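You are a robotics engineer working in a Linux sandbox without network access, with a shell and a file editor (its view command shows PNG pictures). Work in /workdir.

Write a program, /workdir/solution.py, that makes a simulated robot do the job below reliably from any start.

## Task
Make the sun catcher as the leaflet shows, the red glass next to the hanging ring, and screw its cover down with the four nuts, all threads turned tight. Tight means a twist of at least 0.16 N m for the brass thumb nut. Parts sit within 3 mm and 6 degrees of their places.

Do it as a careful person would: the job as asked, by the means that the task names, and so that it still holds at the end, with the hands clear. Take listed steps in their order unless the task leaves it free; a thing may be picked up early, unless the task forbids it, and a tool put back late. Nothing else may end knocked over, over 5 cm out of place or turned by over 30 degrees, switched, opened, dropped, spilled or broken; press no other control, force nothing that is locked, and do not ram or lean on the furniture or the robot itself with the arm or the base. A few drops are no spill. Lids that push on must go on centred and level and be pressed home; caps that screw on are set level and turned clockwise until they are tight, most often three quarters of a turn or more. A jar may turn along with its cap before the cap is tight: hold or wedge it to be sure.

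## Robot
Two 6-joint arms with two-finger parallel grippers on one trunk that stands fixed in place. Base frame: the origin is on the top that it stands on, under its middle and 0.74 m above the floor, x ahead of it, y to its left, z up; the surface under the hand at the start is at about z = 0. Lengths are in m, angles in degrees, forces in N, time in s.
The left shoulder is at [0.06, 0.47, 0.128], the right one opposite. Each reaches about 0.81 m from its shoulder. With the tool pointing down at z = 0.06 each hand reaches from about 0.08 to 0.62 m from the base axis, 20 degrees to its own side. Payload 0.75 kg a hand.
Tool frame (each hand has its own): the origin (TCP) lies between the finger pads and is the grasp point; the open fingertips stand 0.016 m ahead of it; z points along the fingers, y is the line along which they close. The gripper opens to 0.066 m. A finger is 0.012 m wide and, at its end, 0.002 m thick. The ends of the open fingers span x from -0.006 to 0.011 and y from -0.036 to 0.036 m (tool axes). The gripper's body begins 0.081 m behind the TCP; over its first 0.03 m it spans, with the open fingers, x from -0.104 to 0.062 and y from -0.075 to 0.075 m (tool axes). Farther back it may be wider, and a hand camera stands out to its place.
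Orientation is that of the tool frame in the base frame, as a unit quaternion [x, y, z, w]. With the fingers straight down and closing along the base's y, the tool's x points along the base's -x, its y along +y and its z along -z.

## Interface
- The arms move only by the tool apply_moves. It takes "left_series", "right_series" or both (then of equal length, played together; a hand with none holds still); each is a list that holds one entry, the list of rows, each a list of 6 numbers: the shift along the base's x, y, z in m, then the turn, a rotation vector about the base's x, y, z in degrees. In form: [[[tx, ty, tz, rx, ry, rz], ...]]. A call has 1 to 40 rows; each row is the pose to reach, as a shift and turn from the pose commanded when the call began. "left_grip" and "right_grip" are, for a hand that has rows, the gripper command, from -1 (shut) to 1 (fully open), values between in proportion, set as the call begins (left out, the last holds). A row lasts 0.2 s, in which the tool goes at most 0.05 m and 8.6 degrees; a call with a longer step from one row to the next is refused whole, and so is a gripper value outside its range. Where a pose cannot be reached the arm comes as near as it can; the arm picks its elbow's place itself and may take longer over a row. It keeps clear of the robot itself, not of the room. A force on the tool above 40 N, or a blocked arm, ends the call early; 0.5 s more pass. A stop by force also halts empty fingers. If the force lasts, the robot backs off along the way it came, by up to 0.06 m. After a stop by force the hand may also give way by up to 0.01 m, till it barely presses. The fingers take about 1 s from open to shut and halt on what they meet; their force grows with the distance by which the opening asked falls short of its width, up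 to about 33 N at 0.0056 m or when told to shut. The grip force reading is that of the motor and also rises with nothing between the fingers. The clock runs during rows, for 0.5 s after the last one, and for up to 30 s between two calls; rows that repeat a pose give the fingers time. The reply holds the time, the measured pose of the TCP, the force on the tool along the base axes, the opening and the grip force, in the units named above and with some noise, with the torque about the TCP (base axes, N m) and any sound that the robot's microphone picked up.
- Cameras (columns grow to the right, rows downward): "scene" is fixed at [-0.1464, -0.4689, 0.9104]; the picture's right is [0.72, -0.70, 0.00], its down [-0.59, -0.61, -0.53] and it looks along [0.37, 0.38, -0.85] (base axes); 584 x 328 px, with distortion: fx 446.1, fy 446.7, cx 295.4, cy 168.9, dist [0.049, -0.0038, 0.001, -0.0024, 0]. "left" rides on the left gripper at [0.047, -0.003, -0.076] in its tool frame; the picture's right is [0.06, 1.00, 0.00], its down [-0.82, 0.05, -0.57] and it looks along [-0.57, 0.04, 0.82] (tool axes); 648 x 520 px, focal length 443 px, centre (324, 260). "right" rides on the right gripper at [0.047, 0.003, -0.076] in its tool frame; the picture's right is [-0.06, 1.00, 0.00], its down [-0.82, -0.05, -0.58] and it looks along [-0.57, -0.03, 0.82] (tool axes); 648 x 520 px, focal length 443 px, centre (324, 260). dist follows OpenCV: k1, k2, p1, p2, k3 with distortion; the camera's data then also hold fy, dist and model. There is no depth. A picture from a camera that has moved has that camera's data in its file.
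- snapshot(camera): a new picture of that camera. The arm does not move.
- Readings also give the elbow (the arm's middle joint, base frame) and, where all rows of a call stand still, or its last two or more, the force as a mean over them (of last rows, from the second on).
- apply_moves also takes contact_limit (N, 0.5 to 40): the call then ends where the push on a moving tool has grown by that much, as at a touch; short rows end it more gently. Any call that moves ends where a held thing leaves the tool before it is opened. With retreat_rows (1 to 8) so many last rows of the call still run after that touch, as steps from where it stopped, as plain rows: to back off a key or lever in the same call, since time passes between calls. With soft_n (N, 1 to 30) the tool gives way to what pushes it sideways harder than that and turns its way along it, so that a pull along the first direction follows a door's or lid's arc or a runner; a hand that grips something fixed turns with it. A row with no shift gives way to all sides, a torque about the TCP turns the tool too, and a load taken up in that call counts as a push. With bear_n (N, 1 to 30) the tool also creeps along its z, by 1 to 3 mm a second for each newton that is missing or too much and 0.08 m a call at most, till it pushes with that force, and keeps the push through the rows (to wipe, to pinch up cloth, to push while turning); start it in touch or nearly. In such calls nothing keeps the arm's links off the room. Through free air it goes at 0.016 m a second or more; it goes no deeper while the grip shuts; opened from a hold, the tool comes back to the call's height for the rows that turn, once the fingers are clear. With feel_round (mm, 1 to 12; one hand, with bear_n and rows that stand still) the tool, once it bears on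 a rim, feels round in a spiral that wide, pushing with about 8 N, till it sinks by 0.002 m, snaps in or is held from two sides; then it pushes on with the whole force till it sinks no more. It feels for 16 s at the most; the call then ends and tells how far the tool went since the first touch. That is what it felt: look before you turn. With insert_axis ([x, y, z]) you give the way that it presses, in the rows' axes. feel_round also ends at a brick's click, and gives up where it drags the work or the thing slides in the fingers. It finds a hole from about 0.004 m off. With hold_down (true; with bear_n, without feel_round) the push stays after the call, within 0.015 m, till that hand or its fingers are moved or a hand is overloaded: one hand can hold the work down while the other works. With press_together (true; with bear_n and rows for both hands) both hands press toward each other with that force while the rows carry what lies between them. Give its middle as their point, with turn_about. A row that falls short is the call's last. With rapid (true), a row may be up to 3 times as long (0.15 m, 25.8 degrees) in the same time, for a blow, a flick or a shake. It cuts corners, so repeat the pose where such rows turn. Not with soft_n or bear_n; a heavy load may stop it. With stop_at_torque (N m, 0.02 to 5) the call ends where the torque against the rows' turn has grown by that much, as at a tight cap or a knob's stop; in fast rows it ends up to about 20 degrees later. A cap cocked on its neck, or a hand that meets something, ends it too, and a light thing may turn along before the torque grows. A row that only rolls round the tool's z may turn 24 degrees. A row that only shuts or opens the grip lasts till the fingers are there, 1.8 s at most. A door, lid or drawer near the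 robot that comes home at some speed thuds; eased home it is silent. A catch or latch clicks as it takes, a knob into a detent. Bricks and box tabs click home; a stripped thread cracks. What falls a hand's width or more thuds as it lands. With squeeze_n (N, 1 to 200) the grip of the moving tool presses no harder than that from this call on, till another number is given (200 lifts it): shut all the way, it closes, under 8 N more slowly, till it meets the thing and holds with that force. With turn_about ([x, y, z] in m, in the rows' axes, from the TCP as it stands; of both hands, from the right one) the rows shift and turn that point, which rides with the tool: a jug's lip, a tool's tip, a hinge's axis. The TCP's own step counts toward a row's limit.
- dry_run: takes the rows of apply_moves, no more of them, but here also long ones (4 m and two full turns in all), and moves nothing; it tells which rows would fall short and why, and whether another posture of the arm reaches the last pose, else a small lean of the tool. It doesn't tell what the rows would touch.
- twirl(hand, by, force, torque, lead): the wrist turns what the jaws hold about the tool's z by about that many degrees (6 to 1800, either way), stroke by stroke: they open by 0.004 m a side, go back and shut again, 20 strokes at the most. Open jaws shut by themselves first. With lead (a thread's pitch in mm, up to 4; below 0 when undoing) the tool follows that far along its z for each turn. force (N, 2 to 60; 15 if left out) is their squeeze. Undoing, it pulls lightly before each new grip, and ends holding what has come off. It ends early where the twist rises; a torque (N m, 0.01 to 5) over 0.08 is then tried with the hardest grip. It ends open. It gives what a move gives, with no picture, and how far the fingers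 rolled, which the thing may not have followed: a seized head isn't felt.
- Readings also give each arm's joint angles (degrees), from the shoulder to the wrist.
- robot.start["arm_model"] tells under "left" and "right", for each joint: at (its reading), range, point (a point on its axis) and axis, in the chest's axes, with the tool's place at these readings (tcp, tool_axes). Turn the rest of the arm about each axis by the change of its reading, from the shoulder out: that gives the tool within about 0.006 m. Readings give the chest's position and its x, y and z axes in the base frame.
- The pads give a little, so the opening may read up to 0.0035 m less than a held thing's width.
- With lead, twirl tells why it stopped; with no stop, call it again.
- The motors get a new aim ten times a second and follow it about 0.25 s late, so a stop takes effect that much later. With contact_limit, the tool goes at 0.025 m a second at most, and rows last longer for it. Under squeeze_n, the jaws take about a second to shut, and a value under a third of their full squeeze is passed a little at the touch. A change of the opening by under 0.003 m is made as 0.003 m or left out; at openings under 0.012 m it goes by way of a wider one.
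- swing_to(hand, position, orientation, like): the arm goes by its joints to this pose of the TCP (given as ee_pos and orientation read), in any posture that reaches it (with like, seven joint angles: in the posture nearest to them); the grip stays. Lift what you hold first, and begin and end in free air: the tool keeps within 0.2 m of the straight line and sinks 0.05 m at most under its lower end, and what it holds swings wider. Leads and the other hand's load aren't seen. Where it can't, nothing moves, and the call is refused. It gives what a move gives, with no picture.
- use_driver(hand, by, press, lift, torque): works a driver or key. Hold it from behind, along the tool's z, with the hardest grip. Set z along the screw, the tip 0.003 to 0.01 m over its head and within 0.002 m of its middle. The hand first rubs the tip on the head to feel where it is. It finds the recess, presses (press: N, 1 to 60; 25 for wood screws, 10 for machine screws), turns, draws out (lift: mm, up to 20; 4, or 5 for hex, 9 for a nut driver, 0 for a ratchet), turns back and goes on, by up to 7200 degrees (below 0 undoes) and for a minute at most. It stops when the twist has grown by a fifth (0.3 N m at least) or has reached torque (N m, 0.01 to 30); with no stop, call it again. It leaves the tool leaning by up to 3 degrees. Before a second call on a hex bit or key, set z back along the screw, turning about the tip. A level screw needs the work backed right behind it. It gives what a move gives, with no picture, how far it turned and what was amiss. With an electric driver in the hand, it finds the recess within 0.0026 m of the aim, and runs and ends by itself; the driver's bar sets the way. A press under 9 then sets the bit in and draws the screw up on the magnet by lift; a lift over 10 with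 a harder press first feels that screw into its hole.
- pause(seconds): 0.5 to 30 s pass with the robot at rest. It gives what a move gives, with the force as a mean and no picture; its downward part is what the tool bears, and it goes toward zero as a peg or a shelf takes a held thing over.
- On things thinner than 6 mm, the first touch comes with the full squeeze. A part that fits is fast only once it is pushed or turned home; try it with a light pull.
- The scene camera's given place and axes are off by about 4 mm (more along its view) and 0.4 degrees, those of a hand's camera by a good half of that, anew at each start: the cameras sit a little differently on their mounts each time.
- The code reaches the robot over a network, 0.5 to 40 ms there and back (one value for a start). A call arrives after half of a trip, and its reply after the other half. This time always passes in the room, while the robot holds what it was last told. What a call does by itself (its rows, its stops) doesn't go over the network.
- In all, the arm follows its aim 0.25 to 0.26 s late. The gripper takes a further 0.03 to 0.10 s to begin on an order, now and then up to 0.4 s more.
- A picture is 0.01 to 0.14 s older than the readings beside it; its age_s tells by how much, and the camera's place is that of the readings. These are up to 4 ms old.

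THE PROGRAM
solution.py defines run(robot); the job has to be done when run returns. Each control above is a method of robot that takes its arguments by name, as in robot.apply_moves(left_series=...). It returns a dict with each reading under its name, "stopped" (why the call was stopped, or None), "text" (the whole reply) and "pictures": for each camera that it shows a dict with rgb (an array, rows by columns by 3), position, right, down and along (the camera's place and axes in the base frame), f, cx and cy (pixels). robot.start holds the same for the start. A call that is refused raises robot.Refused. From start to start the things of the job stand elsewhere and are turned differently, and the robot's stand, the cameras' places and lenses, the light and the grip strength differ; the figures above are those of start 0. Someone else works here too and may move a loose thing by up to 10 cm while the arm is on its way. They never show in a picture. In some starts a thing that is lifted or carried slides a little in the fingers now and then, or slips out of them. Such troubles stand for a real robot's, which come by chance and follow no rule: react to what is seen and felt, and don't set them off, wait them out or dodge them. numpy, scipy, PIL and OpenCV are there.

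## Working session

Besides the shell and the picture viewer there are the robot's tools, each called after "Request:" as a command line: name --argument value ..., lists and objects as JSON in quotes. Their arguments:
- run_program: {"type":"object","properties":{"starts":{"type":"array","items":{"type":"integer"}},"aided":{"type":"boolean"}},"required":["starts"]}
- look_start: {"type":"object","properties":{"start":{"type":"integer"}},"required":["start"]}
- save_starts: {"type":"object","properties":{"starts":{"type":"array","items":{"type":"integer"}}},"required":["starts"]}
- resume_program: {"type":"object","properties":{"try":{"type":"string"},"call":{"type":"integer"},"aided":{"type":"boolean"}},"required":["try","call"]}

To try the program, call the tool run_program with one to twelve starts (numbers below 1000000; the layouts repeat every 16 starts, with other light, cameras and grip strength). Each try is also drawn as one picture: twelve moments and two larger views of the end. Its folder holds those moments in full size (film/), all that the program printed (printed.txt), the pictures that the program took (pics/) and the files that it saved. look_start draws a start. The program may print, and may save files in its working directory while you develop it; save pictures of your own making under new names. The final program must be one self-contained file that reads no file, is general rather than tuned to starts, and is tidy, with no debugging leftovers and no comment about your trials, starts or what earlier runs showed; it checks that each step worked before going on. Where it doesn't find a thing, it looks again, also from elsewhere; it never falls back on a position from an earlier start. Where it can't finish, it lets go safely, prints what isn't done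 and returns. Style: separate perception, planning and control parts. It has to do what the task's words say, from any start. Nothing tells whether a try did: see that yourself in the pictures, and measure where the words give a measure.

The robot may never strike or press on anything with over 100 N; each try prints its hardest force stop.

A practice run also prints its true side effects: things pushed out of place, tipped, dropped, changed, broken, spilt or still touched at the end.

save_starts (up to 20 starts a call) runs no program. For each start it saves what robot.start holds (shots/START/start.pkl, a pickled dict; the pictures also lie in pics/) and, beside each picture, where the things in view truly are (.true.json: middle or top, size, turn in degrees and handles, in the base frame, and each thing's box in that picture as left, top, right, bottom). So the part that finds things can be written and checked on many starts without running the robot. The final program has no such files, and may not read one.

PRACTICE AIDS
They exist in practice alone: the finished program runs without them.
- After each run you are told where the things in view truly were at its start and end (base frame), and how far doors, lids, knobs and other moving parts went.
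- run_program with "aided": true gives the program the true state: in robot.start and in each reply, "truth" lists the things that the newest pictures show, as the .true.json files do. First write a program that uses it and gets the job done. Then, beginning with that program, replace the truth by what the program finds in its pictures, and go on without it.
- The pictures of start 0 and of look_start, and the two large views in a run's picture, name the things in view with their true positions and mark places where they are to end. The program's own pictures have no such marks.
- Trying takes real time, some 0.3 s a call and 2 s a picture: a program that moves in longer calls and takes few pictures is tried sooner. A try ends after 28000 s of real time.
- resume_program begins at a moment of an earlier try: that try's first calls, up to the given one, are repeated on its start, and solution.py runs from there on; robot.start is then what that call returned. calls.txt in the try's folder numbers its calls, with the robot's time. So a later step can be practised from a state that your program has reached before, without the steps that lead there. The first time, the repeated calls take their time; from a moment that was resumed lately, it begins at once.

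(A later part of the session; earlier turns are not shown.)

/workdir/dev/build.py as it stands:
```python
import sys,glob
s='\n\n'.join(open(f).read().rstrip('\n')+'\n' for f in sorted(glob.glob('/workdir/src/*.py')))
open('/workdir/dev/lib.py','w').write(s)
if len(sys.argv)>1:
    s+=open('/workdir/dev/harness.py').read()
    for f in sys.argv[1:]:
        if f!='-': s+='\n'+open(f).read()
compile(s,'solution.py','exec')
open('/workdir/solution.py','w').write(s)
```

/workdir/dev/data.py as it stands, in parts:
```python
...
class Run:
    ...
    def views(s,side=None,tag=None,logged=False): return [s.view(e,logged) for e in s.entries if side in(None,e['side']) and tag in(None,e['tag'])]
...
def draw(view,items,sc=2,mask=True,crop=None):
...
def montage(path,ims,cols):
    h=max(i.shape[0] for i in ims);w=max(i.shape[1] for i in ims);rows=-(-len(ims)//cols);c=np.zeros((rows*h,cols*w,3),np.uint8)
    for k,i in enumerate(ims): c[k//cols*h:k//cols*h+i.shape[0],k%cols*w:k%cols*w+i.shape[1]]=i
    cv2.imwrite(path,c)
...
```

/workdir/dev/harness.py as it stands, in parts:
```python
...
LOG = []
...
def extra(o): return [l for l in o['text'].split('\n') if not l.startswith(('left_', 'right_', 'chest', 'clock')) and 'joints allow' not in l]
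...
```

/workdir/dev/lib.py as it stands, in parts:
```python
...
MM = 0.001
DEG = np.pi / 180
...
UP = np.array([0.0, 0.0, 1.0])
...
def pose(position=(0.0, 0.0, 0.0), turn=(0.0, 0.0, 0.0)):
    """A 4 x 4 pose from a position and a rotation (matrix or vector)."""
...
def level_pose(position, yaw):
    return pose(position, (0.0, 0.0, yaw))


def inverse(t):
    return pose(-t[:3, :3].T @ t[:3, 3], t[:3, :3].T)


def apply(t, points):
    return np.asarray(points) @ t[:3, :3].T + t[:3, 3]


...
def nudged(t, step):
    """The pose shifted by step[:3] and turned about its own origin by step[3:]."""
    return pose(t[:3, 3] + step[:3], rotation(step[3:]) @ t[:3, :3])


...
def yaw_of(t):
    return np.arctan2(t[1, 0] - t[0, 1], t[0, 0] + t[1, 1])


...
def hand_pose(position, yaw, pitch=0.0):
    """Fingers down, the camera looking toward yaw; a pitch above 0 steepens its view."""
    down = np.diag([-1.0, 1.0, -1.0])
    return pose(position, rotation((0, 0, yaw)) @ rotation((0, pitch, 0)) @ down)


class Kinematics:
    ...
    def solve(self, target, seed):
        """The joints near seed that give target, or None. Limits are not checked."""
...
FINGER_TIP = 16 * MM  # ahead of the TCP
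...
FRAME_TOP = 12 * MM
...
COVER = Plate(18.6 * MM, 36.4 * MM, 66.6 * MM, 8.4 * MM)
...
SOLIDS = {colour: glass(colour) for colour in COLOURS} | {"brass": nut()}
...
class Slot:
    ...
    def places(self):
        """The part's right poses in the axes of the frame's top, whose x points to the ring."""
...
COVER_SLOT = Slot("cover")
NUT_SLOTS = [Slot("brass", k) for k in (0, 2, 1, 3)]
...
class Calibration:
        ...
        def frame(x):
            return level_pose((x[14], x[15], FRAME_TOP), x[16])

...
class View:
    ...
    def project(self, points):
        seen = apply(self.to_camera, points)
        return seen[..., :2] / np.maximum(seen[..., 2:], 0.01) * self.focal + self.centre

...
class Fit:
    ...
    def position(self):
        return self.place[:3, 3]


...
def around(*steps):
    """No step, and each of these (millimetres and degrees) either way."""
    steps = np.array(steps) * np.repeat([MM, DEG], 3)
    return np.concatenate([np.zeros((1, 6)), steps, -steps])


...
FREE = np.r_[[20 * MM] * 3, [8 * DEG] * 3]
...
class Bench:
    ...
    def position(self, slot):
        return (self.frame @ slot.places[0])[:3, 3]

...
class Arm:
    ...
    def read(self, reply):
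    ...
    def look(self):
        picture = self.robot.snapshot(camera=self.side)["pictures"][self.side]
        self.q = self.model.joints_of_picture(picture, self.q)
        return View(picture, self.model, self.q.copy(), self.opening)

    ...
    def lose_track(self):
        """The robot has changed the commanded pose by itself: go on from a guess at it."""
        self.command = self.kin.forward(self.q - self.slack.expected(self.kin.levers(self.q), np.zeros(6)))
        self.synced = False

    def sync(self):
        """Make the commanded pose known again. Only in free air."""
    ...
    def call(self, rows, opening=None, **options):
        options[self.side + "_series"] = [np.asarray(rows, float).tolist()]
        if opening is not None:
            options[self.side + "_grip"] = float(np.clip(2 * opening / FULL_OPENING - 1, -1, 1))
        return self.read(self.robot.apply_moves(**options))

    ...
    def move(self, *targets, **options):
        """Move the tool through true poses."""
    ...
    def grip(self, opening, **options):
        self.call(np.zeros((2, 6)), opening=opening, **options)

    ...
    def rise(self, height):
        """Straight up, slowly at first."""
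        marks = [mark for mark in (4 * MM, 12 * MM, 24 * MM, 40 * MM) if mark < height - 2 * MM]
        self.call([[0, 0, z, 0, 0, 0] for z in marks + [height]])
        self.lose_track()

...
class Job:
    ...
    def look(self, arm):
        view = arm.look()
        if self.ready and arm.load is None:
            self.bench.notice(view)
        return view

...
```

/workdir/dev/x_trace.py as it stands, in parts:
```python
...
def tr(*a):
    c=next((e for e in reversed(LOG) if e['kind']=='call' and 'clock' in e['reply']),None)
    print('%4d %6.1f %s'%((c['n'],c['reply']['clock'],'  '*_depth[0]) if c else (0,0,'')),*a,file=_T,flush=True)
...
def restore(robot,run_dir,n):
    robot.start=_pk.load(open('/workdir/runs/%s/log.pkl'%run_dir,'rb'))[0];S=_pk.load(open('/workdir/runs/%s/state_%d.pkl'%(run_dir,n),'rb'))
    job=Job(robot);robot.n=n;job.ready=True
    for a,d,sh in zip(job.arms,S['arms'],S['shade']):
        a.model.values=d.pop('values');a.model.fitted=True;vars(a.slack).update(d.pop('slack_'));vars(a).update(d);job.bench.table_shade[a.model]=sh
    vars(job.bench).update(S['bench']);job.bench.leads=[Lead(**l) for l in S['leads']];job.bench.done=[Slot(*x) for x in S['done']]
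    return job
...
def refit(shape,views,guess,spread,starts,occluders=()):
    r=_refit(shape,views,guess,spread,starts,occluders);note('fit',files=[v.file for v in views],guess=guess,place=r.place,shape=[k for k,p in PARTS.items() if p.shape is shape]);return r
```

Request:
resume_program --try "015_start3" --call 490 --aided true

```text
start 3: the program ran to its end; ended at 826 s after 98 calls; force stops 0; side effects: none; picture: runs/016_start3/film.png
truly, at the start (base frame, m): round pocket frame middle [0.296, 0.014, 0.02], turned 75.0 degrees; amber glass sun middle [0.287, -0.37, 0.014], turned -134.0 degrees; orange glass wedge middle [0.426, -0.273, 0.013], turned 9.0 degrees; red glass wedge middle [0.395, -0.368, 0.013], turned 158.0 degrees; red glass wedge middle [-0.001, -0.159, 0.009], turned 107.0 degrees; orange glass wedge middle [0.369, -0.25, 0.017], turned -2.0 degrees; green glass wedge middle [0.101, -0.17, 0.009], turned 150.0 degrees; blue glass wedge middle [0.307, -0.237, 0.017], turned 13.0 degrees; blue glass wedge middle [0.158, -0.342, 0.017], turned -152.0 degrees; green glass wedge middle [0.424, -0.171, 0.013], turned -104.0 degrees; fretted cover middle [0.313, 0.26, 0.023], turned -90.0 degrees; brass thumb nut middle [0.125, 0.31, 0.007], turned 103.0 degrees; brass thumb nut middle [0.031, 0.214, 0.007], turned -59.0 degrees; brass thumb nut middle [0.025, 0.167, 0.007], turned 148.0 degrees; sun catcher leaflet middle [0.565, -0.025, 0.133], turned -88.0 degrees; slab glass board middle [0.285, -0.25, 0.004], turned -90.0 degrees
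truly, at the end (base frame, m): round pocket frame middle [0.294, 0.017, 0.02], turned 79.0 degrees; amber glass sun middle [0.304, 0.015, 0.012], turned -78.0 degrees; orange glass wedge middle [0.295, 0.066, 0.012], turned 102.0 degrees; red glass wedge middle [0.262, 0.045, 0.012], turned 146.0 degrees; red glass wedge middle [0.255, 0.005, 0.012], turned -168.0 degrees; orange glass wedge middle [0.277, -0.028, 0.012], turned -124.0 degrees; green glass wedge middle [0.334, 0.058, 0.012], turned 56.0 degrees; blue glass wedge middle [0.355, 0.026, 0.012], turned 11.0 degrees; blue glass wedge middle [0.349, -0.013, 0.012], turned -34.0 degrees; green glass wedge middle [0.315, -0.035, 0.012], turned -78.0 degrees; fretted cover middle [0.305, 0.016, 0.027], turned -101.0 degrees; brass thumb nut middle [0.172, 0.394, 0.007], turned -2.0 degrees; brass thumb nut middle [0.351, -0.054, 0.033], turned -148.0 degrees; brass thumb nut middle [0.031, 0.214, 0.007], turned -59.0 degrees; brass thumb nut middle [0.025, 0.167, 0.007], turned 148.0 degrees; fretwork board middle [0.285, 0.26, 0.01], turned -90.0 degrees
[{'name': 'round pocket frame', 'centre': [0.295, 0.015, 0.02], 'size': [0.19, 0.211, 0.04], 'yaw': 79.0, 'tilt': 0, 'foot_top_z': [0.0, 0.04]}, {'name': 'amber glass sun', 'centre': [0.305, 0.013, 0.012], 'size': [0.042, 0.042, 0.018], 'yaw': -78.0, 'tilt': 0, 'foot_top_z': [0.003, 0.021]}, {'name': 'orange glass wedge', 'centre': [0.295, 0.064, 0.012], 'size': [0.035, 0.044, 0.018], 'yaw': 102.0, 'tilt': 0, 'foot_top_z': [0.003, 0.021]}, {'name': 'red glass wedge', 'centre': [0.262, 0.043, 0.012], 'size': [0.035, 0.044, 0.018], 'yaw': 147.0, 'tilt': 0, 'foot_top_z': [0.003, 0.021]}, {'name': 'red glass wedge', 'centre': [0.256, 0.003, 0.012], 'size': [0.035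, 0.044, 0.018], 'yaw': -168.0, 'tilt': 0, 'foot_top_z': [0.003, 0.021]}, {'name': 'orange glass wedge', 'centre': [0.278, -0.03, 0.012], 'size': [0.035, 0.044, 0.018], 'yaw': -123.0, 'tilt': 0, 'foot_top_z': [0.003, 0.021]}, {'name': 'green glass wedge', 'centre': [0.335, 0.056, 0.012], 'size': [0.035, 0.044, 0.018], 'yaw': 57.0, 'tilt': 0, 'foot_top_z': [0.003, 0.021]}, {'name': 'blue glass wedge', 'centre': [0.356, 0.024, 0.012], 'size': [0.035, 0.044, 0.018], 'yaw': 12.0, 'tilt': 0, 'foot_top_z': [0.003, 0.021]}, {'name': 'blue glass wedge', 'centre': [0.349, -0.015, 0.012], 'size': [0.035, 0.044, 0.018], 'yaw': -33.0, 'tilt': 0, 'foot_top_z': [0.003, 0.021]}, {'name': 'green glass wedge', 'centre': [0.316, -0.037, 0.012], 'size': [0.035, 0.044, 0.018], 'yaw': -78.0, 'tilt': 0, 'foot_top_z': [0.003, 0.021]}, {'name': 'fretted cover', 'centre': [0.305, 0.014, 0.024], 'size': [0.19, 0.19, 0.006], 'yaw': -101.0, 'tilt': 0, 'foot_top_z': [0.021, 0.027]}, {'name': 'brass thumb nut', 'centre': [0.351, -0.056, 0.051], 'size': [0.023, 0.023, 0.013], 'yaw': 9.0, 'tilt': 7, 'foot_top_z': [0.042, 0.059]}, {'name': 'brass thumb nut', 'centre': [0.031, 0.214, 0.007], 'size': [0.023, 0.023, 0.013], 'yaw': -59.0, 'tilt': 0, 'foot_top_z': [0.0, 0.013]}, {'name': 'brass thumb nut', 'centre': [0.025, 0.167, 0.007], 'size': [0.023, 0.023, 0.013], 'yaw': 148.0, 'tilt': 0, 'foot_top_z': [0.0, 0.013]}, {'name': 'fretwork board', 'centre': [0.285, 0.26, 0.01], 'size': [0.21, 0.26, 0.02], 'yaw': -90.0, 'tilt': 0, 'foot_top_z': [0.0, 0.02]}, {'name': 'sun catcher leaflet', 'centre': [0.565, -0.025, 0.133], 'size': [0.42, 0.193, 0.265], 'yaw': -88.0, 'tilt': 0, 'foot_top_z': [0.0, 0.265]}]
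```

```bash
cd /workdir && cut -c1-330 runs/016_start3/trace.txt
```

```text
 491  670.0  refit #539 -> <0.3 0.8 -1.1|0.1 0.1 1.0> s0.74 v0.81 
 493  670.8  refit #541 -> <0.0 -0.1 0.1|-0.3 0.6 -0.3> s0.72 v0.80 
 493  670.8  offset R -> <0.2 -0.3 15.5|0.7 0.3 -0.7> 
 493  670.8  lined [] open 21.8 gf 32 tip [-0.1  0.5 14.5] q6 8.8 lag 0.3 [-1.1 -3.6 -3.3] [ 0.06 -0.08  0.08] cover [305.  14.  24.] y-101.0 b nut [351. -56.  51.] y9.0 b nut [ 31. 214.   7.] y-59.0 b nut [ 25. 167.   7.] y148.0
 496  672.5  down [] open 21.8 gf 33 tip [0.2 1.5 6.7] q6 9.0 lag 0.2 [2.4 1.2 3.7] [-0.02  0.07  0.08] cover [305.  14.  24.] y-101.0 b nut [352. -56.  43.] y9.0 b nut [ 31. 214.   7.] y-59.0 b nut [ 25. 167.   7.] y148.0
 498  677.0  stroke [] open 21.8 gf 33 tip [1.4 0.2 3.8] q6 159.9 lag 0.3 [-0.6 -2.2  3.7] [-0.07  0.12  0.13] cover [304.  13.  24.] y-101.0 b nut [351. -56.  39.] y-143.0 b nut [ 31. 214.   7.] y-59.0 b nut [ 25. 167.   7.] y148.0
 500  678.2  grip R 0.034 -> 33.7 
 500  678.2  opened [] open 33.7 gf 0 tip [0.8 1.  3.8] q6 160.0 lag 0.2 [-0.1 -1.5  2.6] [-0.06  0.05  0.12] cover [304.  13.  24.] y-101.0 b nut [351. -56.  39.] y-143.0 b nut [ 31. 214.   7.] y-59.0 b nut [ 25. 167.   7.] y148.0
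 502  682.0  back [] open 33.7 gf 0 tip [ 0.9 -0.2  2.4] q6 -149.1 lag -0.7 [-0.8 -2.4  1. ] [ 0.03  0.06 -0.07] cover [304.  13.  24.] y-101.0 b nut [351. -56.  39.] y-143.0 b nut [ 31. 214.   7.] y-59.0 b nut [ 25. 167.   7.] y148.0
 505  683.7  centred [] open 33.7 gf 0 tip [-0.1  0.6 -1. ] q6 -148.9 lag 0.1 [ 8.7 12.3 -1.8] [-0.08 -0.02  0.01] 
 506  685.2  grip R 0 -> 21.8 
 506  685.2  shut [] open 21.8 gf 13 tip [ 1.1 -0.1 -0.7] q6 -148.8 lag 0.0 [ 8.7 12.3 -0.6] [-0.13  0.09 -0.01] cover [304.  13.  24.] y-101.0 b nut [351. -56.  39.] y-143.0 b nut [ 31. 214.   7.] y-59.0 b nut [ 25. 167.   7.] y148.0
 508  696.0  track #557 True <0.5 -0.4 0.9|0.2 -0.0 -1.7>
 508  696.0  stroke [] open 21.8 gf 13 tip [ 0.8  0.8 -1.8] q6 159.7 lag 0.3 [ 2.9  2.5 -0.4] [-0.03  0.09  0.09] cover [304.  13.  24.] y-102.0 b nut [349. -58.  38.] y-91.0 b nut [ 31. 214.   7.] y-59.0 b nut [ 25. 167.   7.] y148.0
 510  697.1  grip R 0.034 -> 33.7 
 510  697.1  opened [] open 33.7 gf 0 tip [ 0.7  0.9 -1.3] q6 160.0 lag 0.0 [ 1.8  2.1 -3.2] [ 0.08 -0.06 -0.01] cover [304.  13.  24.] y-102.0 b nut [350. -58.  38.] y-91.0 b nut [ 31. 214.   7.] y-59.0 b nut [ 25. 167.   7.] y148.0
 512  701.0  back [] open 33.7 gf 0 tip [ 0.9  0.5 -0.9] q6 -149.5 lag -0.4 [-0.2 -0.3 -2.3] [ 0.08 -0.12 -0.07] cover [304.  13.  24.] y-102.0 b nut [350. -58.  38.] y-91.0 b nut [ 31. 214.   7.] y-59.0 b nut [ 25. 167.   7.] y148.0
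 515  702.5  centred [] open 33.7 gf 0 tip [ 0.3 -0.3 -1.6] q6 -149.5 lag 0.2 [ -5.4 -10.   -1. ] [ 0.04 -0.13 -0.05] 
 516  704.2  grip R 0 -> 22.1 
 516  704.2  shut [] open 22.1 gf 13 tip [ 1.   1.1 -0.1] q6 -149.2 lag -0.1 [-3.8 -6.6  0.2] [ 0.17  0.   -0.05] cover [303.  14.  24.] y-102.0 b nut [349. -57.  38.] y-91.0 b nut [ 31. 214.   7.] y-59.0 b nut [ 25. 167.   7.] y148.0
 518  715.4  stroke [] open 21.8 gf 15 tip [ 1.   0.6 -1.2] q6 159.6 lag 0.2 [-1.7 -3.1  1.7] [-0.03  0.23  0.1 ] cover [304.  14.  24.] y-102.0 b nut [350. -56.  37.] y-33.0 b nut [ 31. 214.   7.] y-59.0 b nut [ 25. 167.   7.] y148.0
 520  716.5  grip R 0.034 -> 33.7 
 520  716.5  opened [] open 33.7 gf 0 tip [-0.7  2.2 -1.2] q6 159.9 lag 0.0 [1.4 0.8 1.5] [ 0.16 -0.03  0.09] cover [304.  14.  24.] y-102.0 b nut [350. -56.  37.] y-33.0 b nut [ 31. 214.   7.] y-59.0 b nut [ 25. 167.   7.] y148.0
 522  720.4  back [] open 33.7 gf 0 tip [-0.2 -0.  -1.6] q6 -149.6 lag -0.4 [-2.2 -3.3  0.1] [ 0.04 -0.14 -0.07] cover [304.  14.  24.] y-102.0 b nut [350. -56.  37.] y-33.0 b nut [ 31. 214.   7.] y-59.0 b nut [ 25. 167.   7.] y148.0
 525  721.9  centred [] open 33.7 gf 0 tip [-0.8  0.9 -0.3] q6 -149.9 lag -0.1 [-0.1  1.3  2.6] [-0.04  0.08 -0.05] 
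 526  723.4  grip R 0 -> 22.1 
 526  723.4  shut [] open 22.1 gf 16 tip [ 1.   0.4 -0.8] q6 -150.0 lag -0.0 [-1.9 -1.6  2.8] [-0.09 -0.02 -0.06] cover [304.  14.  24.] y-102.0 b nut [350. -56.  37.] y-33.0 b nut [ 31. 214.   7.] y-59.0 b nut [ 25. 167.   7.] y148.0
 528  733.4  stroke [] open 22.1 gf 16 tip [ 0.7  0.8 -1.5] q6 159.6 lag 0.4 [-3.1 -4.3  2.7] [ 0.   -0.09  0.13] cover [304.  14.  24.] y-102.0 b nut [350. -56.  37.] y18.0 b nut [ 31. 214.   7.] y-59.0 b nut [ 25. 167.   7.] y148.0
 530  734.5  grip R 0.034 -> 34.0 
 530  734.5  opened [] open 34.0 gf 0 tip [ 0.5  1.3 -1.5] q6 159.7 lag 0.3 [-1.9 -1.7  2.3] [-0.1   0.06  0.08] cover [304.  14.  24.] y-102.0 b nut [350. -56.  37.] y18.0 b nut [ 31. 214.   7.] y-59.0 b nut [ 25. 167.   7.] y148.0
 532  738.3  track #582 True <-1.6 -1.2 -0.4|-0.3 -0.2 1.3>
 532  738.3  back [] open 34.0 gf 0 tip [ 2.1 -0.1 -3.4] q6 -148.8 lag -0.9 [ -7.5 -10.3  -0.1] [ 0.12 -0.05 -0.07] cover [304.  14.  24.] y-102.0 b nut [350. -56.  37.] y18.0 b nut [ 31. 214.   7.] y-59.0 b nut [ 25. 167.   7.] y148.0
 535  740.0  centred [] open 34.0 gf 0 tip [-0.5  0.4 -2.1] q6 -148.6 lag -0.2 [ 3.1  6.6 -1.4] [-0.09  0.05 -0.07] 
 536  741.5  grip R 0 -> 22.1 
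 536  741.5  shut [] open 22.1 gf 16 tip [ 1.3  0.1 -1.3] q6 -148.7 lag -0.1 [ 2.8  4.6 -0.1] [ 0.   -0.14 -0.1 ] cover [304.  14.  24.] y-102.0 b nut [350. -56.  37.] y18.0 b nut [ 31. 214.   7.] y-59.0 b nut [ 25. 167.   7.] y148.0
 538  752.3  track #588 True <1.3 0.4 0.4|0.3 0.0 -1.8>
 538  752.3  stroke [] open 22.1 gf 16 tip [ 0.4  1.  -2.6] q6 159.6 lag 0.3 [ 2.5  4.6 -0.3] [0.05 0.04 0.08] cover [304.  14.  24.] y-102.0 b nut [350. -56.  36.] y70.0 b nut [ 31. 214.   7.] y-59.0 b nut [ 25. 167.   7.] y148.0
 540  753.4  grip R 0.034 -> 34.0 
 540  753.4  opened [] open 34.0 gf 0 tip [ 0.8  1.4 -2.3] q6 160.0 lag -0.1 [ 0.4  1.  -1.7] [-0.11  0.05 -0.12] cover [304.  14.  24.] y-102.0 b nut [350. -56.  36.] y69.0 b nut [ 31. 214.   7.] y-59.0 b nut [ 25. 167.   7.] y148.0
 542  757.3  back [] open 34.0 gf 0 tip [ 1.3  1.4 -1.9] q6 -149.5 lag -0.5 [-1.2 -0.6 -0.7] [ 0.02 -0.08 -0.05] cover [304.  14.  24.] y-102.0 b nut [350. -56.  36.] y69.0 b nut [ 31. 214.   7.] y-59.0 b nut [ 25. 167.   7.] y148.0
 545  758.9  centred [] open 34.0 gf 0 tip [-0.2 -0.4 -0.8] q6 -149.5 lag 0.1 [-4.  -5.1 -2.8] [ 0.09 -0.08 -0.05] 
 546  760.4  grip R 0 -> 21.6 
 546  760.4  shut [] open 21.6 gf 16 tip [1.  0.7 0.2] q6 -149.4 lag -0.0 [-1.2 -1.8 -1.4] [-0.12  0.13 -0.01] cover [304.  14.  24.] y-102.0 b nut [350. -56.  36.] y69.0 b nut [ 31. 214.   7.] y-59.0 b nut [ 25. 167.   7.] y148.0
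 548  771.2  stroke [] open 21.6 gf 16 tip [ 0.3  1.1 -0.4] q6 159.6 lag 0.4 [ 0.7 -1.4 -0.5] [-0.11  0.04  0.15] cover [304.  15.  24.] y-102.0 b nut [350. -55.  35.] y121.0 b nut [ 31. 214.   7.] y-59.0 b nut [ 25. 167.   7.] y148.0
 550  772.4  grip R 0.034 -> 33.7 
 550  772.4  opened [] open 33.7 gf 0 tip [-0.5  1.4 -0.2] q6 160.0 lag -0.1 [ 1.2  1.9 -1.4] [ 0.04 -0.1  -0.01] cover [304.  15.  24.] y-101.0 b nut [350. -55.  35.] y120.0 b nut [ 31. 214.   7.] y-59.0 b nut [ 25. 167.   7.] y148.0
 552  776.1  back [] open 33.7 gf 0 tip [-0.1  1.2  0. ] q6 -149.4 lag -0.7 [ 0.9  2.2 -1.6] [ 0.03  0.1  -0.08] cover [304.  15.  24.] y-101.0 b nut [350. -55.  35.] y120.0 b nut [ 31. 214.   7.] y-59.0 b nut [ 25. 167.   7.] y148.0
 555  777.6  centred [] open 33.7 gf 0 tip [-1.   0.7 -1.6] q6 -149.7 lag -0.2 [-3.7 -3.3  0.1] [-0.16  0.01 -0.07] 
 556  779.3  grip R 0 -> 21.8 
 556  779.3  shut [] open 21.8 gf 16 tip [ 1.1  1.5 -0.1] q6 -149.8 lag -0.1 [-4.3 -6.3  0.8] [-0.08  0.22  0.04] cover [303.  15.  24.] y-101.0 b nut [350. -54.  35.] y121.0 b nut [ 31. 214.   7.] y-59.0 b nut [ 25. 167.   7.] y148.0
 558  789.7  stroke [] open 21.6 gf 15 tip [-0.8  2.  -1. ] q6 159.8 lag 0.0 [-0.8 -2.5  2. ] [-0.04  0.25  0.13] cover [304.  15.  24.] y-101.0 b nut [350. -54.  34.] y176.0 b nut [ 31. 214.   7.] y-59.0 b nut [ 25. 167.   7.] y148.0
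 560  790.9  grip R 0.034 -> 33.7 
 560  790.9  opened [] open 33.7 gf 0 tip [-0.5  1.6 -1. ] q6 160.0 lag -0.1 [-4.5 -6.3  0.4] [ 0.06 -0.05 -0.01] cover [304.  15.  24.] y-101.0 b nut [350. -54.  34.] y175.0 b nut [ 31. 214.   7.] y-59.0 b nut [ 25. 167.   7.] y148.0
 562  794.6  back [] open 33.7 gf 0 tip [ 0.3  0.9 -1.5] q6 -149.3 lag -0.8 [-2.7 -1.7  0.9] [ 0.02  0.07 -0.08] cover [304.  15.  24.] y-101.0 b nut [350. -54.  34.] y175.0 b nut [ 31. 214.   7.] y-59.0 b nut [ 25. 167.   7.] y148.0
 565  796.1  centred [] open 33.7 gf 0 tip [ 0.4 -0.1 -1.4] q6 -149.8 lag 0.0 [-6.  -8.7 -1.2] [ 0.08 -0.04  0.01] 
 566  797.6  grip R 0 -> 22.1 
 566  797.6  shut [] open 22.1 gf 12 tip [ 1.   0.9 -1. ] q6 -149.7 lag -0.1 [-3.4 -5.   0.7] [-0.26  0.06 -0.01] cover [304.  15.  24.] y-101.0 b nut [350. -54.  34.] y176.0 b nut [ 31. 214.   7.] y-59.0 b nut [ 25. 167.   7.] y148.0
 568  809.2  track #620 False <0.0 0.0 0.0|0.0 0.0 0.0>
 568  809.2  stroke [] open 22.1 gf 12 tip [ 0.2  1.5 -1.7] q6 159.6 lag 0.3 [-4.2 -7.  -0.1] [0.13 0.04 0.08] cover [304.  16.  27.] y-101.0 b nut [351. -54.  33.] y-133.0 b nut [ 31. 214.   7.] y-59.0 b nut [ 25. 167.   7.] y148.0
 570  810.4  creep [] open 22.1 gf 13 tip [-0.1  1.3 -1.9] q6 161.5 lag 0.4 [ -7.4 -10.1   0.1] [ 0.16 -0.08  0.09] 
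 571  811.5  creep [] open 22.1 gf 14 tip [-0.2  1.4 -2. ] q6 163.5 lag 0.4 [5.8 6.6 5.6] [-0.21  0.12  0.1 ] 
 572  812.6  track #624 False <0.0 0.0 0.0|0.0 0.0 0.0>
 572  812.6  creep [] open 22.1 gf 13 tip [ 0.2  1.6 -1.8] q6 165.5 lag 0.4 [-5.2 -7.7  0.7] [ 0.16 -0.05  0.09] cover [304.  16.  27.] y-101.0 b nut [351. -53.  33.] y-139.0 b nut [ 31. 214.   7.] y-59.0 b nut [ 25. 167.   7.] y148.0
 574  813.8  creep [] open 22.1 gf 13 tip [-0.2  1.4 -2. ] q6 167.6 lag 0.3 [-0.4 -0.7  1.9] [-0.09  0.22  0.09] 
 575  814.9  creep [] open 22.1 gf 12 tip [-0.2  1.5 -2. ] q6 169.6 lag 0.3 [-1.3 -3.  -0.6] [ 0.16 -0.03  0.11] 
 576  816.0  track #628 False <0.0 0.0 0.0|0.0 0.0 0.0>
 576  816.0  creep [] open 22.1 gf 12 tip [ 0.1  1.4 -1.8] q6 171.9 lag -0.0 [-6.3 -9.9 -0.1] [ 0.16 -0.07  0.07] cover [304.  16.  27.] y-101.0 b nut [351. -54.  33.] y-145.0 b nut [ 31. 214.   7.] y-59.0 b nut [ 25. 167.   7.] y148.0
 578  817.4  creep [] open 22.1 gf 13 tip [-0.3  1.6 -2.2] q6 173.6 lag 0.3 [-0.4 -0.5  0.5] [ 0.07 -0.11  0.13] 
 579  818.5  creep [] open 22.1 gf 13 tip [-0.2  1.6 -2.2] q6 174.9 lag 1.0 [1.4 1.2 1.9] [-0.16 -0.08  0.15] 
 580  819.6  track #632 False <0.0 0.0 0.0|0.0 0.0 0.0>
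 580  819.6  creep [] open 22.1 gf 12 tip [ 0.   1.7 -1.9] q6 175.2 lag 2.7 [0.1 0.9 1.8] [-0.17 -0.09  0.1 ] cover [304.  16.  27.] y-101.0 b nut [351. -54.  33.] y-147.0 b nut [ 31. 214.   7.] y-59.0 b nut [ 25. 167.   7.] y148.0
 582  820.8  creep [] open 22.1 gf 12 tip [-0.2  1.8 -2.2] q6 175.2 lag 4.7 [-0.1  1.3  0.7] [-0.13 -0.06  0.11] 
 583  821.9  creep [] open 22.1 gf 12 tip [-0.2  1.8 -2.3] q6 175.2 lag 6.7 [2.  5.5 3.3] [-0.19 -0.08  0.03] 
 584  823.0  track #636 False <0.0 0.0 0.0|0.0 0.0 0.0>
 584  823.0  creep [] open 22.1 gf 13 tip [ 0.2  1.9 -2.3] q6 175.2 lag 8.7 [5.  9.4 4.5] [-0.21 -0.03  0.11] cover [305.  16.  27.] y-101.0 b nut [351. -54.  33.] y-148.0 b nut [ 31. 214.   7.] y-59.0 b nut [ 25. 167.   7.] y148.0
 586  824.2  grip R 0.034 -> 34.4 
 587  825.7  track #639 False <0.0 0.0 0.0|0.0 0.0 0.0>
 587  825.7  end [] open 34.2 gf 0 tip [ 7.2  2.9 33.5] q6 175.5 lag 0.0 [ 0.   0.7 -5.4] [ 0.03 -0.11 -0.1 ] cover [305.  16.  27.] y-101.0 b nut [351. -54.  33.] y-148.0 b nut [ 31. 214.   7.] y-59.0 b nut [ 25. 167.   7.] y148.0
```

```bash
cd /workdir
cat > dev/x_res.py <<'EOF'
def experiment(robot):
    now=robot.start
    job=restore(robot,'013_start3',444);robot.n=587
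    for a in job.arms: a.read(now);a.lose_track()
    arm=job.arms[0];slot=NUT_SLOTS[2];b=job.bench
    arm.sync()
    v=arm.look()
    f=refit(COVER,[v],b.frame@COVER_SLOT.places[0],FREE,around((3,0,0,0,0,0),(0,3,0,0,0,0)))
    b.frame=level_pose(np.r_[f.position[:2],FRAME_TOP],yaw_of(f.place))
    place=slot.places[8]
    def truth():
        T=LOG[-2]['reply'].get('truth') or []
        return ' '.join('%s %s y%.0f t%s %s'%(t['name'][-5:],(np.array(t['centre'])*1e3).round(1),t['yaw'],t['tilt'],t['foot_top_z']) for t in T if 'nut' in t['name'] and t['centre'][2]>.02 or 'cover' in t['name'] or 'frame' in t['name'])
    def show(tag,look=True):
        r=arm.reply;F,Tq=arm.force,arm.torque
        cq=arm.kin.solve(arm.command,arm.q)
        if look: v=arm.look()
        tip=apply(inverse(b.frame@place),apply(arm.tool,FINGER_TIP*UP))
        tr(tag,extra(r),'gf %.0f'%(r[arm.side+'_grip_force']),'tip',(tip*1e3).round(1),'q6 %.1f lag %.1f'%(arm.q[5]/DEG,(cq[5]-arm.q[5])/DEG),'Tz %.2f'%Tq[2],truth() if look else '')
    def roll(by,per=8,**o):
        n=int(np.ceil(abs(by)/per));ax=arm.command[:3,2]
        rows=[np.r_[0,0,0,ax*by*s] for s in np.arange(1,n+1)/n]
        c=arm.command;arm.call(rows,**o)
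        if arm.reply['stopped']: arm.lose_track()
        else: arm.command=nudged(c,np.r_[rows[-1][:3],np.radians(rows[-1][3:])])
    def centre():
        for _ in range(2):
            stud=(b.frame@place)[:3,3];t=arm.tool
            arm.move(hand_pose(stud+(FINGER_TIP-1*MM)*UP,np.arctan2(*-t[1::-1,0])),step=.008,free=False)
    roll(-320,20);centre();show('centred')
    arm.grip(0,squeeze_n=20);show('shut')
    for i in range(20):
        roll(15,3,stop_at_torque=.2);show('turn')
        if arm.reply['stopped'] or abs(arm.torque[2])>.35 or LOG[-3]['reply']['stopped']: break
    for i in range(8):
        roll(1.5,1);show('creep',i%2)
        if abs(arm.torque[2])>.45: break
    arm.grip(.034,squeeze_n=200);arm.rise(.05);show('end')
EOF
python dev/build.py dev/x_trace.py dev/x_res.py
```

```text
(no output)
```

Request:
resume_program --try "016_start3" --call 587 --aided true

```text
start 3: the program ran to its end; ended at 876 s after 63 calls; force stops 0; side effects: none; picture: runs/017_start3/film.png
truly, at the start (base frame, m): round pocket frame middle [0.296, 0.014, 0.02], turned 75.0 degrees; amber glass sun middle [0.287, -0.37, 0.014], turned -134.0 degrees; orange glass wedge middle [0.426, -0.273, 0.013], turned 9.0 degrees; red glass wedge middle [0.395, -0.368, 0.013], turned 158.0 degrees; red glass wedge middle [-0.001, -0.159, 0.009], turned 107.0 degrees; orange glass wedge middle [0.369, -0.25, 0.017], turned -2.0 degrees; green glass wedge middle [0.101, -0.17, 0.009], turned 150.0 degrees; blue glass wedge middle [0.307, -0.237, 0.017], turned 13.0 degrees; blue glass wedge middle [0.158, -0.342, 0.017], turned -152.0 degrees; green glass wedge middle [0.424, -0.171, 0.013], turned -104.0 degrees; fretted cover middle [0.313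, 0.26, 0.023], turned -90.0 degrees; brass thumb nut middle [0.125, 0.31, 0.007], turned 103.0 degrees; brass thumb nut middle [0.031, 0.214, 0.007], turned -59.0 degrees; brass thumb nut middle [0.025, 0.167, 0.007], turned 148.0 degrees; sun catcher leaflet middle [0.565, -0.025, 0.133], turned -88.0 degrees; slab glass board middle [0.285, -0.25, 0.004], turned -90.0 degrees
truly, at the end (base frame, m): round pocket frame middle [0.294, 0.017, 0.02], turned 78.0 degrees; amber glass sun middle [0.304, 0.015, 0.012], turned -79.0 degrees; orange glass wedge middle [0.295, 0.066, 0.012], turned 100.0 degrees; red glass wedge middle [0.262, 0.045, 0.012], turned 145.0 degrees; orange glass wedge middle [0.275, -0.028, 0.012], turned -125.0 degrees; blue glass wedge middle [0.355, 0.024, 0.012], turned 10.0 degrees; blue glass wedge middle [0.347, -0.014, 0.012], turned -35.0 degrees; green glass wedge middle [0.313, -0.036, 0.012], turned -78.0 degrees; fretted cover middle [0.305, 0.014, 0.035], turned -102.0 degrees; brass thumb nut middle [0.172, 0.394, 0.007], turned -2.0 degrees; brass thumb nut middle [0.349, -0.055, 0.032], turned -76.0 degrees; brass thumb nut middle [0.031, 0.214, 0.007], turned -59.0 degrees; brass thumb nut middle [0.025, 0.167, 0.007], turned 148.0 degrees; fretwork board middle [0.285, 0.26, 0.01], turned -90.0 degrees; sun catcher leaflet middle [0.565, -0.025, 0.133], turned -88.0 degrees; slab glass board middle [0.285, -0.25, 0.004], turned -90.0 degrees
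```

```bash
cd /workdir && cut -c1-330 runs/017_start3/trace.txt
```

```text
 588  826.4  refit #641 -> <1.2 -2.1 3.3|-2.8 -2.2 0.1> s0.67 v0.17 
 592  832.7  centred [] gf 0 tip [ 1.1 -0.  -0.1] q6 -142.2 lag 0.3 Tz 0.08 frame [294.  17.  20.] y79 t0 [0.0, 0.04] cover [305.  16.  27.] y-101 t3 [0.018, 0.037] b nut [351. -54.  33.] y-148 t0 [0.027, 0.04]
 594  834.1  grip R 0 -> 21.4 
 594  834.1  shut [] gf 19 tip [ 0.2  0.5 -0.2] q6 -142.0 lag 0.1 Tz 0.09 frame [294.  17.  20.] y79 t0 [0.0, 0.04] cover [305.  16.  27.] y-101 t3 [0.018, 0.037] b nut [351. -54.  33.] y-148 t0 [0.027, 0.04]
 596  835.6  turn [] gf 19 tip [ 0.2  0.6 -0.3] q6 -127.1 lag 0.2 Tz 0.11 frame [294.  17.  20.] y79 t0 [0.0, 0.04] cover [305.  16.  28.] y-101 t3 [0.017, 0.039] b nut [351. -53.  33.] y-163 t0 [0.027, 0.04]
 598  837.1  turn [] gf 19 tip [ 0.1  0.4 -0.2] q6 -112.4 lag 0.5 Tz 0.13 frame [294.  17.  20.] y79 t0 [0.0, 0.04] cover [305.  16.  28.] y-101 t3 [0.017, 0.039] b nut [351. -53.  33.] y-177 t0 [0.026, 0.039]
 600  838.7  turn [] gf 20 tip [ 0.   0.5 -0.3] q6 -97.6 lag 0.7 Tz 0.13 frame [294.  18.  20.] y79 t0 [0.0, 0.04] cover [305.  16.  29.] y-101 t4 [0.017, 0.041] b nut [351. -53.  33.] y168 t0 [0.026, 0.039]
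 602  840.2  turn [] gf 19 tip [ 0.   0.6 -0.1] q6 -82.6 lag 0.7 Tz 0.18 frame [294.  18.  20.] y79 t0 [0.0, 0.04] cover [305.  16.  29.] y-101 t4 [0.016, 0.043] b nut [351. -53.  33.] y153 t0 [0.026, 0.039]
 604  841.8  turn [] gf 20 tip [-0.3  0.7 -0.5] q6 -67.5 lag 0.6 Tz 0.16 frame [295.  18.  20.] y79 t0 [0.0, 0.04] cover [305.  16.  29.] y-101 t4 [0.016, 0.042] b nut [352. -53.  33.] y138 t0 [0.026, 0.039]
 606  843.3  turn [] gf 19 tip [-0.2  0.9 -0.3] q6 -52.6 lag 0.7 Tz 0.14 frame [295.  18.  20.] y79 t0 [0.0, 0.04] cover [306.  16.  30.] y-101 t5 [0.015, 0.044] b nut [352. -53.  33.] y123 t0 [0.026, 0.039]
 608  844.9  turn [] gf 19 tip [-0.2  0.7 -0.6] q6 -37.2 lag 0.3 Tz 0.11 frame [295.  18.  20.] y79 t0 [0.0, 0.04] cover [306.  16.  30.] y-101 t5 [0.015, 0.045] b nut [352. -53.  33.] y108 t0 [0.026, 0.039]
 610  846.4  turn [] gf 19 tip [-0.5  0.8 -0.6] q6 -22.9 lag 1.0 Tz 0.14 frame [295.  18.  20.] y79 t0 [0.0, 0.04] cover [306.  16.  30.] y-101 t5 [0.015, 0.045] b nut [352. -53.  33.] y93 t0 [0.026, 0.039]
 612  848.1  turn [] gf 20 tip [-0.5  0.5 -0.7] q6 -7.4 lag 0.5 Tz 0.16 frame [295.  18.  20.] y79 t0 [0.0, 0.04] cover [306.  16.  30.] y-101 t6 [0.015, 0.046] b nut [352. -53.  33.] y78 t0 [0.026, 0.039]
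 614  849.6  turn [] gf 20 tip [-0.7  0.6 -0.7] q6 7.3 lag 0.8 Tz 0.19 frame [295.  18.  20.] y79 t0 [0.0, 0.04] cover [306.  16.  31.] y-101 t6 [0.015, 0.047] b nut [352. -53.  33.] y63 t0 [0.026, 0.039]
 616  851.1  turn [] gf 19 tip [-0.8  0.8 -0.8] q6 22.0 lag 1.1 Tz 0.20 frame [295.  18.  20.] y79 t0 [0.0, 0.04] cover [306.  16.  31.] y-101 t6 [0.014, 0.047] b nut [352. -53.  33.] y49 t0 [0.026, 0.039]
 618  852.7  turn [] gf 20 tip [-0.9  0.5 -0.6] q6 37.3 lag 0.7 Tz 0.24 frame [295.  18.  20.] y79 t0 [0.0, 0.04] cover [306.  16.  31.] y-101 t6 [0.014, 0.048] b nut [352. -53.  33.] y34 t0 [0.026, 0.039]
 620  854.2  turn [] gf 20 tip [-0.8  0.5 -0.6] q6 52.1 lag 1.0 Tz 0.21 frame [295.  18.  20.] y79 t0 [0.0, 0.04] cover [306.  16.  32.] y-101 t7 [0.014, 0.05] b nut [352. -53.  33.] y19 t0 [0.026, 0.039]
 622  855.8  turn [] gf 19 tip [-0.9  0.7 -0.6] q6 67.4 lag 0.7 Tz 0.24 frame [295.  18.  20.] y79 t0 [0.0, 0.04] cover [306.  16.  32.] y-101 t7 [0.013, 0.051] b nut [352. -53.  33.] y4 t0 [0.026, 0.039]
 624  857.3  turn [] gf 20 tip [-1.2  0.5 -0.8] q6 82.2 lag 0.8 Tz 0.27 frame [295.  18.  20.] y79 t0 [0.0, 0.04] cover [306.  16.  32.] y-101 t7 [0.013, 0.052] b nut [352. -53.  32.] y-10 t0 [0.026, 0.039]
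 626  858.9  turn [] gf 19 tip [-1.3  0.3 -0.7] q6 97.6 lag 0.5 Tz 0.15 frame [295.  18.  20.] y79 t0 [0.0, 0.04] cover [306.  16.  33.] y-101 t7 [0.013, 0.053] b nut [351. -53.  32.] y-24 t0 [0.026, 0.039]
 628  860.9  turn [] gf 20 tip [-1.5  1.  -0.6] q6 112.2 lag 0.9 Tz 0.24 frame [295.  18.  20.] y79 t0 [0.0, 0.04] cover [306.  16.  33.] y-101 t8 [0.012, 0.054] b nut [351. -53.  32.] y-39 t0 [0.026, 0.039]
 630  862.5  turn [] gf 20 tip [-1.6  0.5 -0.8] q6 127.4 lag 0.7 Tz 0.22 frame [294.  18.  20.] y79 t0 [0.0, 0.04] cover [306.  16.  33.] y-101 t8 [0.012, 0.054] b nut [351. -53.  32.] y-53 t0 [0.026, 0.039]
 632  864.4  turn [] gf 20 tip [-2.4  0.6 -0.9] q6 142.3 lag 0.8 Tz 0.20 frame [294.  18.  20.] y79 t0 [0.0, 0.04] cover [305.  15.  34.] y-101 t8 [0.012, 0.055] b nut [351. -53.  32.] y-61 t0 [0.026, 0.039]
 634  866.0  turn [] gf 18 tip [-2.7  0.2 -0.7] q6 157.6 lag 0.5 Tz 0.17 frame [294.  17.  20.] y78 t0 [0.0, 0.04] cover [305.  14.  34.] y-102 t8 [0.012, 0.056] b nut [349. -55.  32.] y-65 t0 [0.026, 0.039]
 636  866.9  creep [] gf 18 tip [-2.8  0.3 -0.9] q6 159.1 lag 0.5 Tz 0.15 
 637  867.8  creep [] gf 18 tip [-2.8  0.9 -0.9] q6 160.2 lag 0.9 Tz 0.21 frame [294.  17.  20.] y78 t0 [0.0, 0.04] cover [305.  14.  34.] y-102 t9 [0.011, 0.057] b nut [349. -55.  32.] y-67 t0 [0.026, 0.039]
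 639  868.8  creep [] gf 18 tip [-2.9  0.5 -1. ] q6 162.0 lag 0.6 Tz 0.13 
 640  869.7  creep [] gf 18 tip [-2.9  0.6 -0.8] q6 163.4 lag 0.7 Tz 0.11 frame [294.  17.  20.] y78 t0 [0.0, 0.04] cover [305.  14.  34.] y-102 t9 [0.011, 0.057] b nut [349. -55.  32.] y-70 t0 [0.026, 0.039]
 642  870.6  creep [] gf 18 tip [-2.7  0.7 -0.9] q6 165.2 lag 0.4 Tz 0.11 
 643  871.5  creep [] gf 18 tip [-2.4  0.9 -0.8] q6 166.6 lag 0.5 Tz 0.19 frame [294.  17.  20.] y78 t0 [0.0, 0.04] cover [305.  14.  34.] y-102 t9 [0.011, 0.058] b nut [349. -55.  32.] y-73 t0 [0.026, 0.039]
 645  872.5  creep [] gf 18 tip [-2.6  0.8 -0.9] q6 167.9 lag 0.7 Tz 0.12 
 646  873.4  creep [] gf 18 tip [-2.   1.1 -1.1] q6 169.5 lag 0.6 Tz 0.21 frame [294.  17.  20.] y78 t0 [0.0, 0.04] cover [305.  14.  35.] y-102 t9 [0.011, 0.058] b nut [349. -55.  32.] y-76 t0 [0.026, 0.039]
 648  874.5  grip R 0.034 -> 34.0 
 649  876.1  end [] gf 0 tip [-0.8 -0.  35.5] q6 170.1 lag 0.0 Tz 0.07 frame [294.  17.  20.] y78 t0 [0.0, 0.04] cover [305.  14.  35.] y-102 t9 [0.011, 0.058] b nut [349. -55.  32.] y-76 t0 [0.026, 0.039]
```

```bash
cd /workdir && cat > /tmp/a.py <<'EOF'
import sys;sys.path.insert(0,'/workdir/dev')
from data import *
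R=Run('016_start3');ims=[]
N=SOLIDS['brass']
for v in R.views(logged=True):
    T=v.entry['truth'];c=[t for t in T if 'cover' in t['name']][0];n=[t for t in T if 'nut' in t['name'] and t['centre'][2]>.02][0]
    if c['tilt']>0: continue
    g=level_pose(np.r_[c['centre'][:2],.027],np.radians(c['yaw']))
    f=refit(COVER,[v],g,np.r_[5*MM,5*MM,.5*MM,.2*DEG,.2*DEG,3*DEG],around((3,0,0,0,0,0),(0,3,0,0,0,0)),[apply(pose(n['centre']),N.corners)])
    d=f.position-g[:3,3]
    ng=pose(np.array(n['centre'])+d)
    nf=refit(N,[v],ng,np.r_[2*MM,2*MM,3*MM,1*DEG,1*DEG,1*DEG],around((0,0,3,0,0,0)))
    print(v.file,'cover',(d*1e3).round(1),'s%.2f'%f.support,'nut z',n['centre'][2],'err',((nf.position-ng[:3,3])*1e3).round(1),'s%.2f'%nf.support,'open %.0f'%(v.opening*1e3))
    if len(ims)<8 and v.file[:3] in('541','544','549','551','559','579','601','613','561','582','603'): ims.append(draw(v,[(N,nf.place)],sc=3,crop=(v.project(nf.position),80)))
montage('dev/a.png',ims,4)
EOF
python /tmp/a.py
```

```text
539_right.png cover [-2.9 -1.1  0.3] s0.78 nut z 0.051 err [ 1.3  1.3 -2. ] s0.76 open 22
541_right.png cover [-3.4 -1.1  0.1] s0.74 nut z 0.051 err [ 1.4  1.5 -1.8] s0.73 open 22
542_right.png cover [-3.3 -1.3  0.2] s0.78 nut z 0.051 err [ 1.3  1.7 -1.9] s0.73 open 22
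544_right.png cover [-3.2 -1.1 -0.7] s0.76 nut z 0.043 err [ 1.6  2.1 -0.8] s0.70 open 22
547_right.png cover [-2.4 -0.7  0.4] s0.66 nut z 0.039 err [-0.1  0.4  1.8] s0.67 open 22
549_right.png cover [-2.6 -0.8  0.4] s0.66 nut z 0.039 err [0.1 0.8 2.4] s0.74 open 34
551_right.png cover [-3.2 -1.   0. ] s0.68 nut z 0.039 err [-0.1 -0.4  0.2] s0.79 open 34
555_right.png cover [-3.2 -0.5 -0.7] s0.63 nut z 0.039 err [-0.3 -0.8  0.9] s0.74 open 22
557_right.png cover [-2.5 -1.   0.5] s0.67 nut z 0.038 err [0.2 0.1 0.1] s0.73 open 22
559_right.png cover [-3.  -1.4  0.5] s0.68 nut z 0.038 err [-0.   1.   0.7] s0.68 open 34
561_right.png cover [-3.7 -1.4 -0.2] s0.68 nut z 0.038 err [-0.1  0.8  0.7] s0.78 open 34
565_right.png cover [-3.  -1.6 -1. ] s0.64 nut z 0.038 err [0.2 0.8 1.3] s0.76 open 22
568_right.png cover [-2.9 -0.6  0.4] s0.66 nut z 0.037 err [0.3 1.1 2.5] s0.72 open 22
570_right.png cover [-3.3 -0.9  0.4] s0.66 nut z 0.037 err [0.4 0.2 0.9] s0.76 open 34
572_right.png cover [-2.9 -1.2  0.8] s0.69 nut z 0.037 err [-0.4 -0.1 -0.2] s0.76 open 34
576_right.png cover [-3.1 -0.7 -0.1] s0.59 nut z 0.037 err [-0.  -0.1  0.8] s0.71 open 22
578_right.png cover [-2.7 -0.7  0.5] s0.66 nut z 0.037 err [0.4 1.3 2. ] s0.70 open 22
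580_right.png cover [-3.1 -0.8  0.5] s0.65 nut z 0.037 err [1.  1.6 1.8] s0.74 open 34
582_right.png cover [-5.1 -1.9 -0.5] s0.68 nut z 0.037 err [1.5 0.9 0.2] s0.74 open 34
586_right.png cover [-3.8 -0.8 -0.5] s0.64 nut z 0.037 err [ 0.4 -0.   0.3] s0.72 open 22
588_right.png cover [-2.4 -0.4  0.1] s0.66 nut z 0.036 err [-0.   1.1  2.1] s0.76 open 22
591_right.png cover [-3.3 -1.   0.1] s0.68 nut z 0.036 err [0.7 1.2 1.5] s0.76 open 34
593_right.png cover [-4.1 -0.9 -0.3] s0.68 nut z 0.036 err [0.7 0.2 0.3] s0.80 open 34
597_right.png cover [-3.6 -0.5 -0.3] s0.57 nut z 0.036 err [0.6 0.1 0.8] s0.74 open 22
599_right.png cover [-3.1 -1.3  0.5] s0.67 nut z 0.035 err [ 0.3 -0.3 -0.4] s0.71 open 22
601_right.png cover [-3.3 -1.5  0.5] s0.67 nut z 0.035 err [0.9 1.3 1.3] s0.80 open 34
603_right.png cover [-3.3 -1.8  1.1] s0.72 nut z 0.035 err [1.5 1.1 0.7] s0.77 open 34
607_right.png cover [-3.  -0.7 -1.1] s0.64 nut z 0.035 err [ 0.  -0.7  1.1] s0.81 open 22
609_right.png cover [-2.7 -0.4  0.2] s0.67 nut z 0.034 err [0.6 0.3 2.3] s0.66 open 22
611_right.png cover [-3.2 -0.7  0.5] s0.67 nut z 0.034 err [1.  0.4 1.6] s0.84 open 34
614_right.png cover [-4.1 -1.3 -0.2] s0.68 nut z 0.034 err [ 1.5 -0.1  0.9] s0.78 open 34
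618_right.png cover [-3.5 -0.3 -0.6] s0.60 nut z 0.034 err [ 0.8 -0.8  1. ] s0.77 open 22
```

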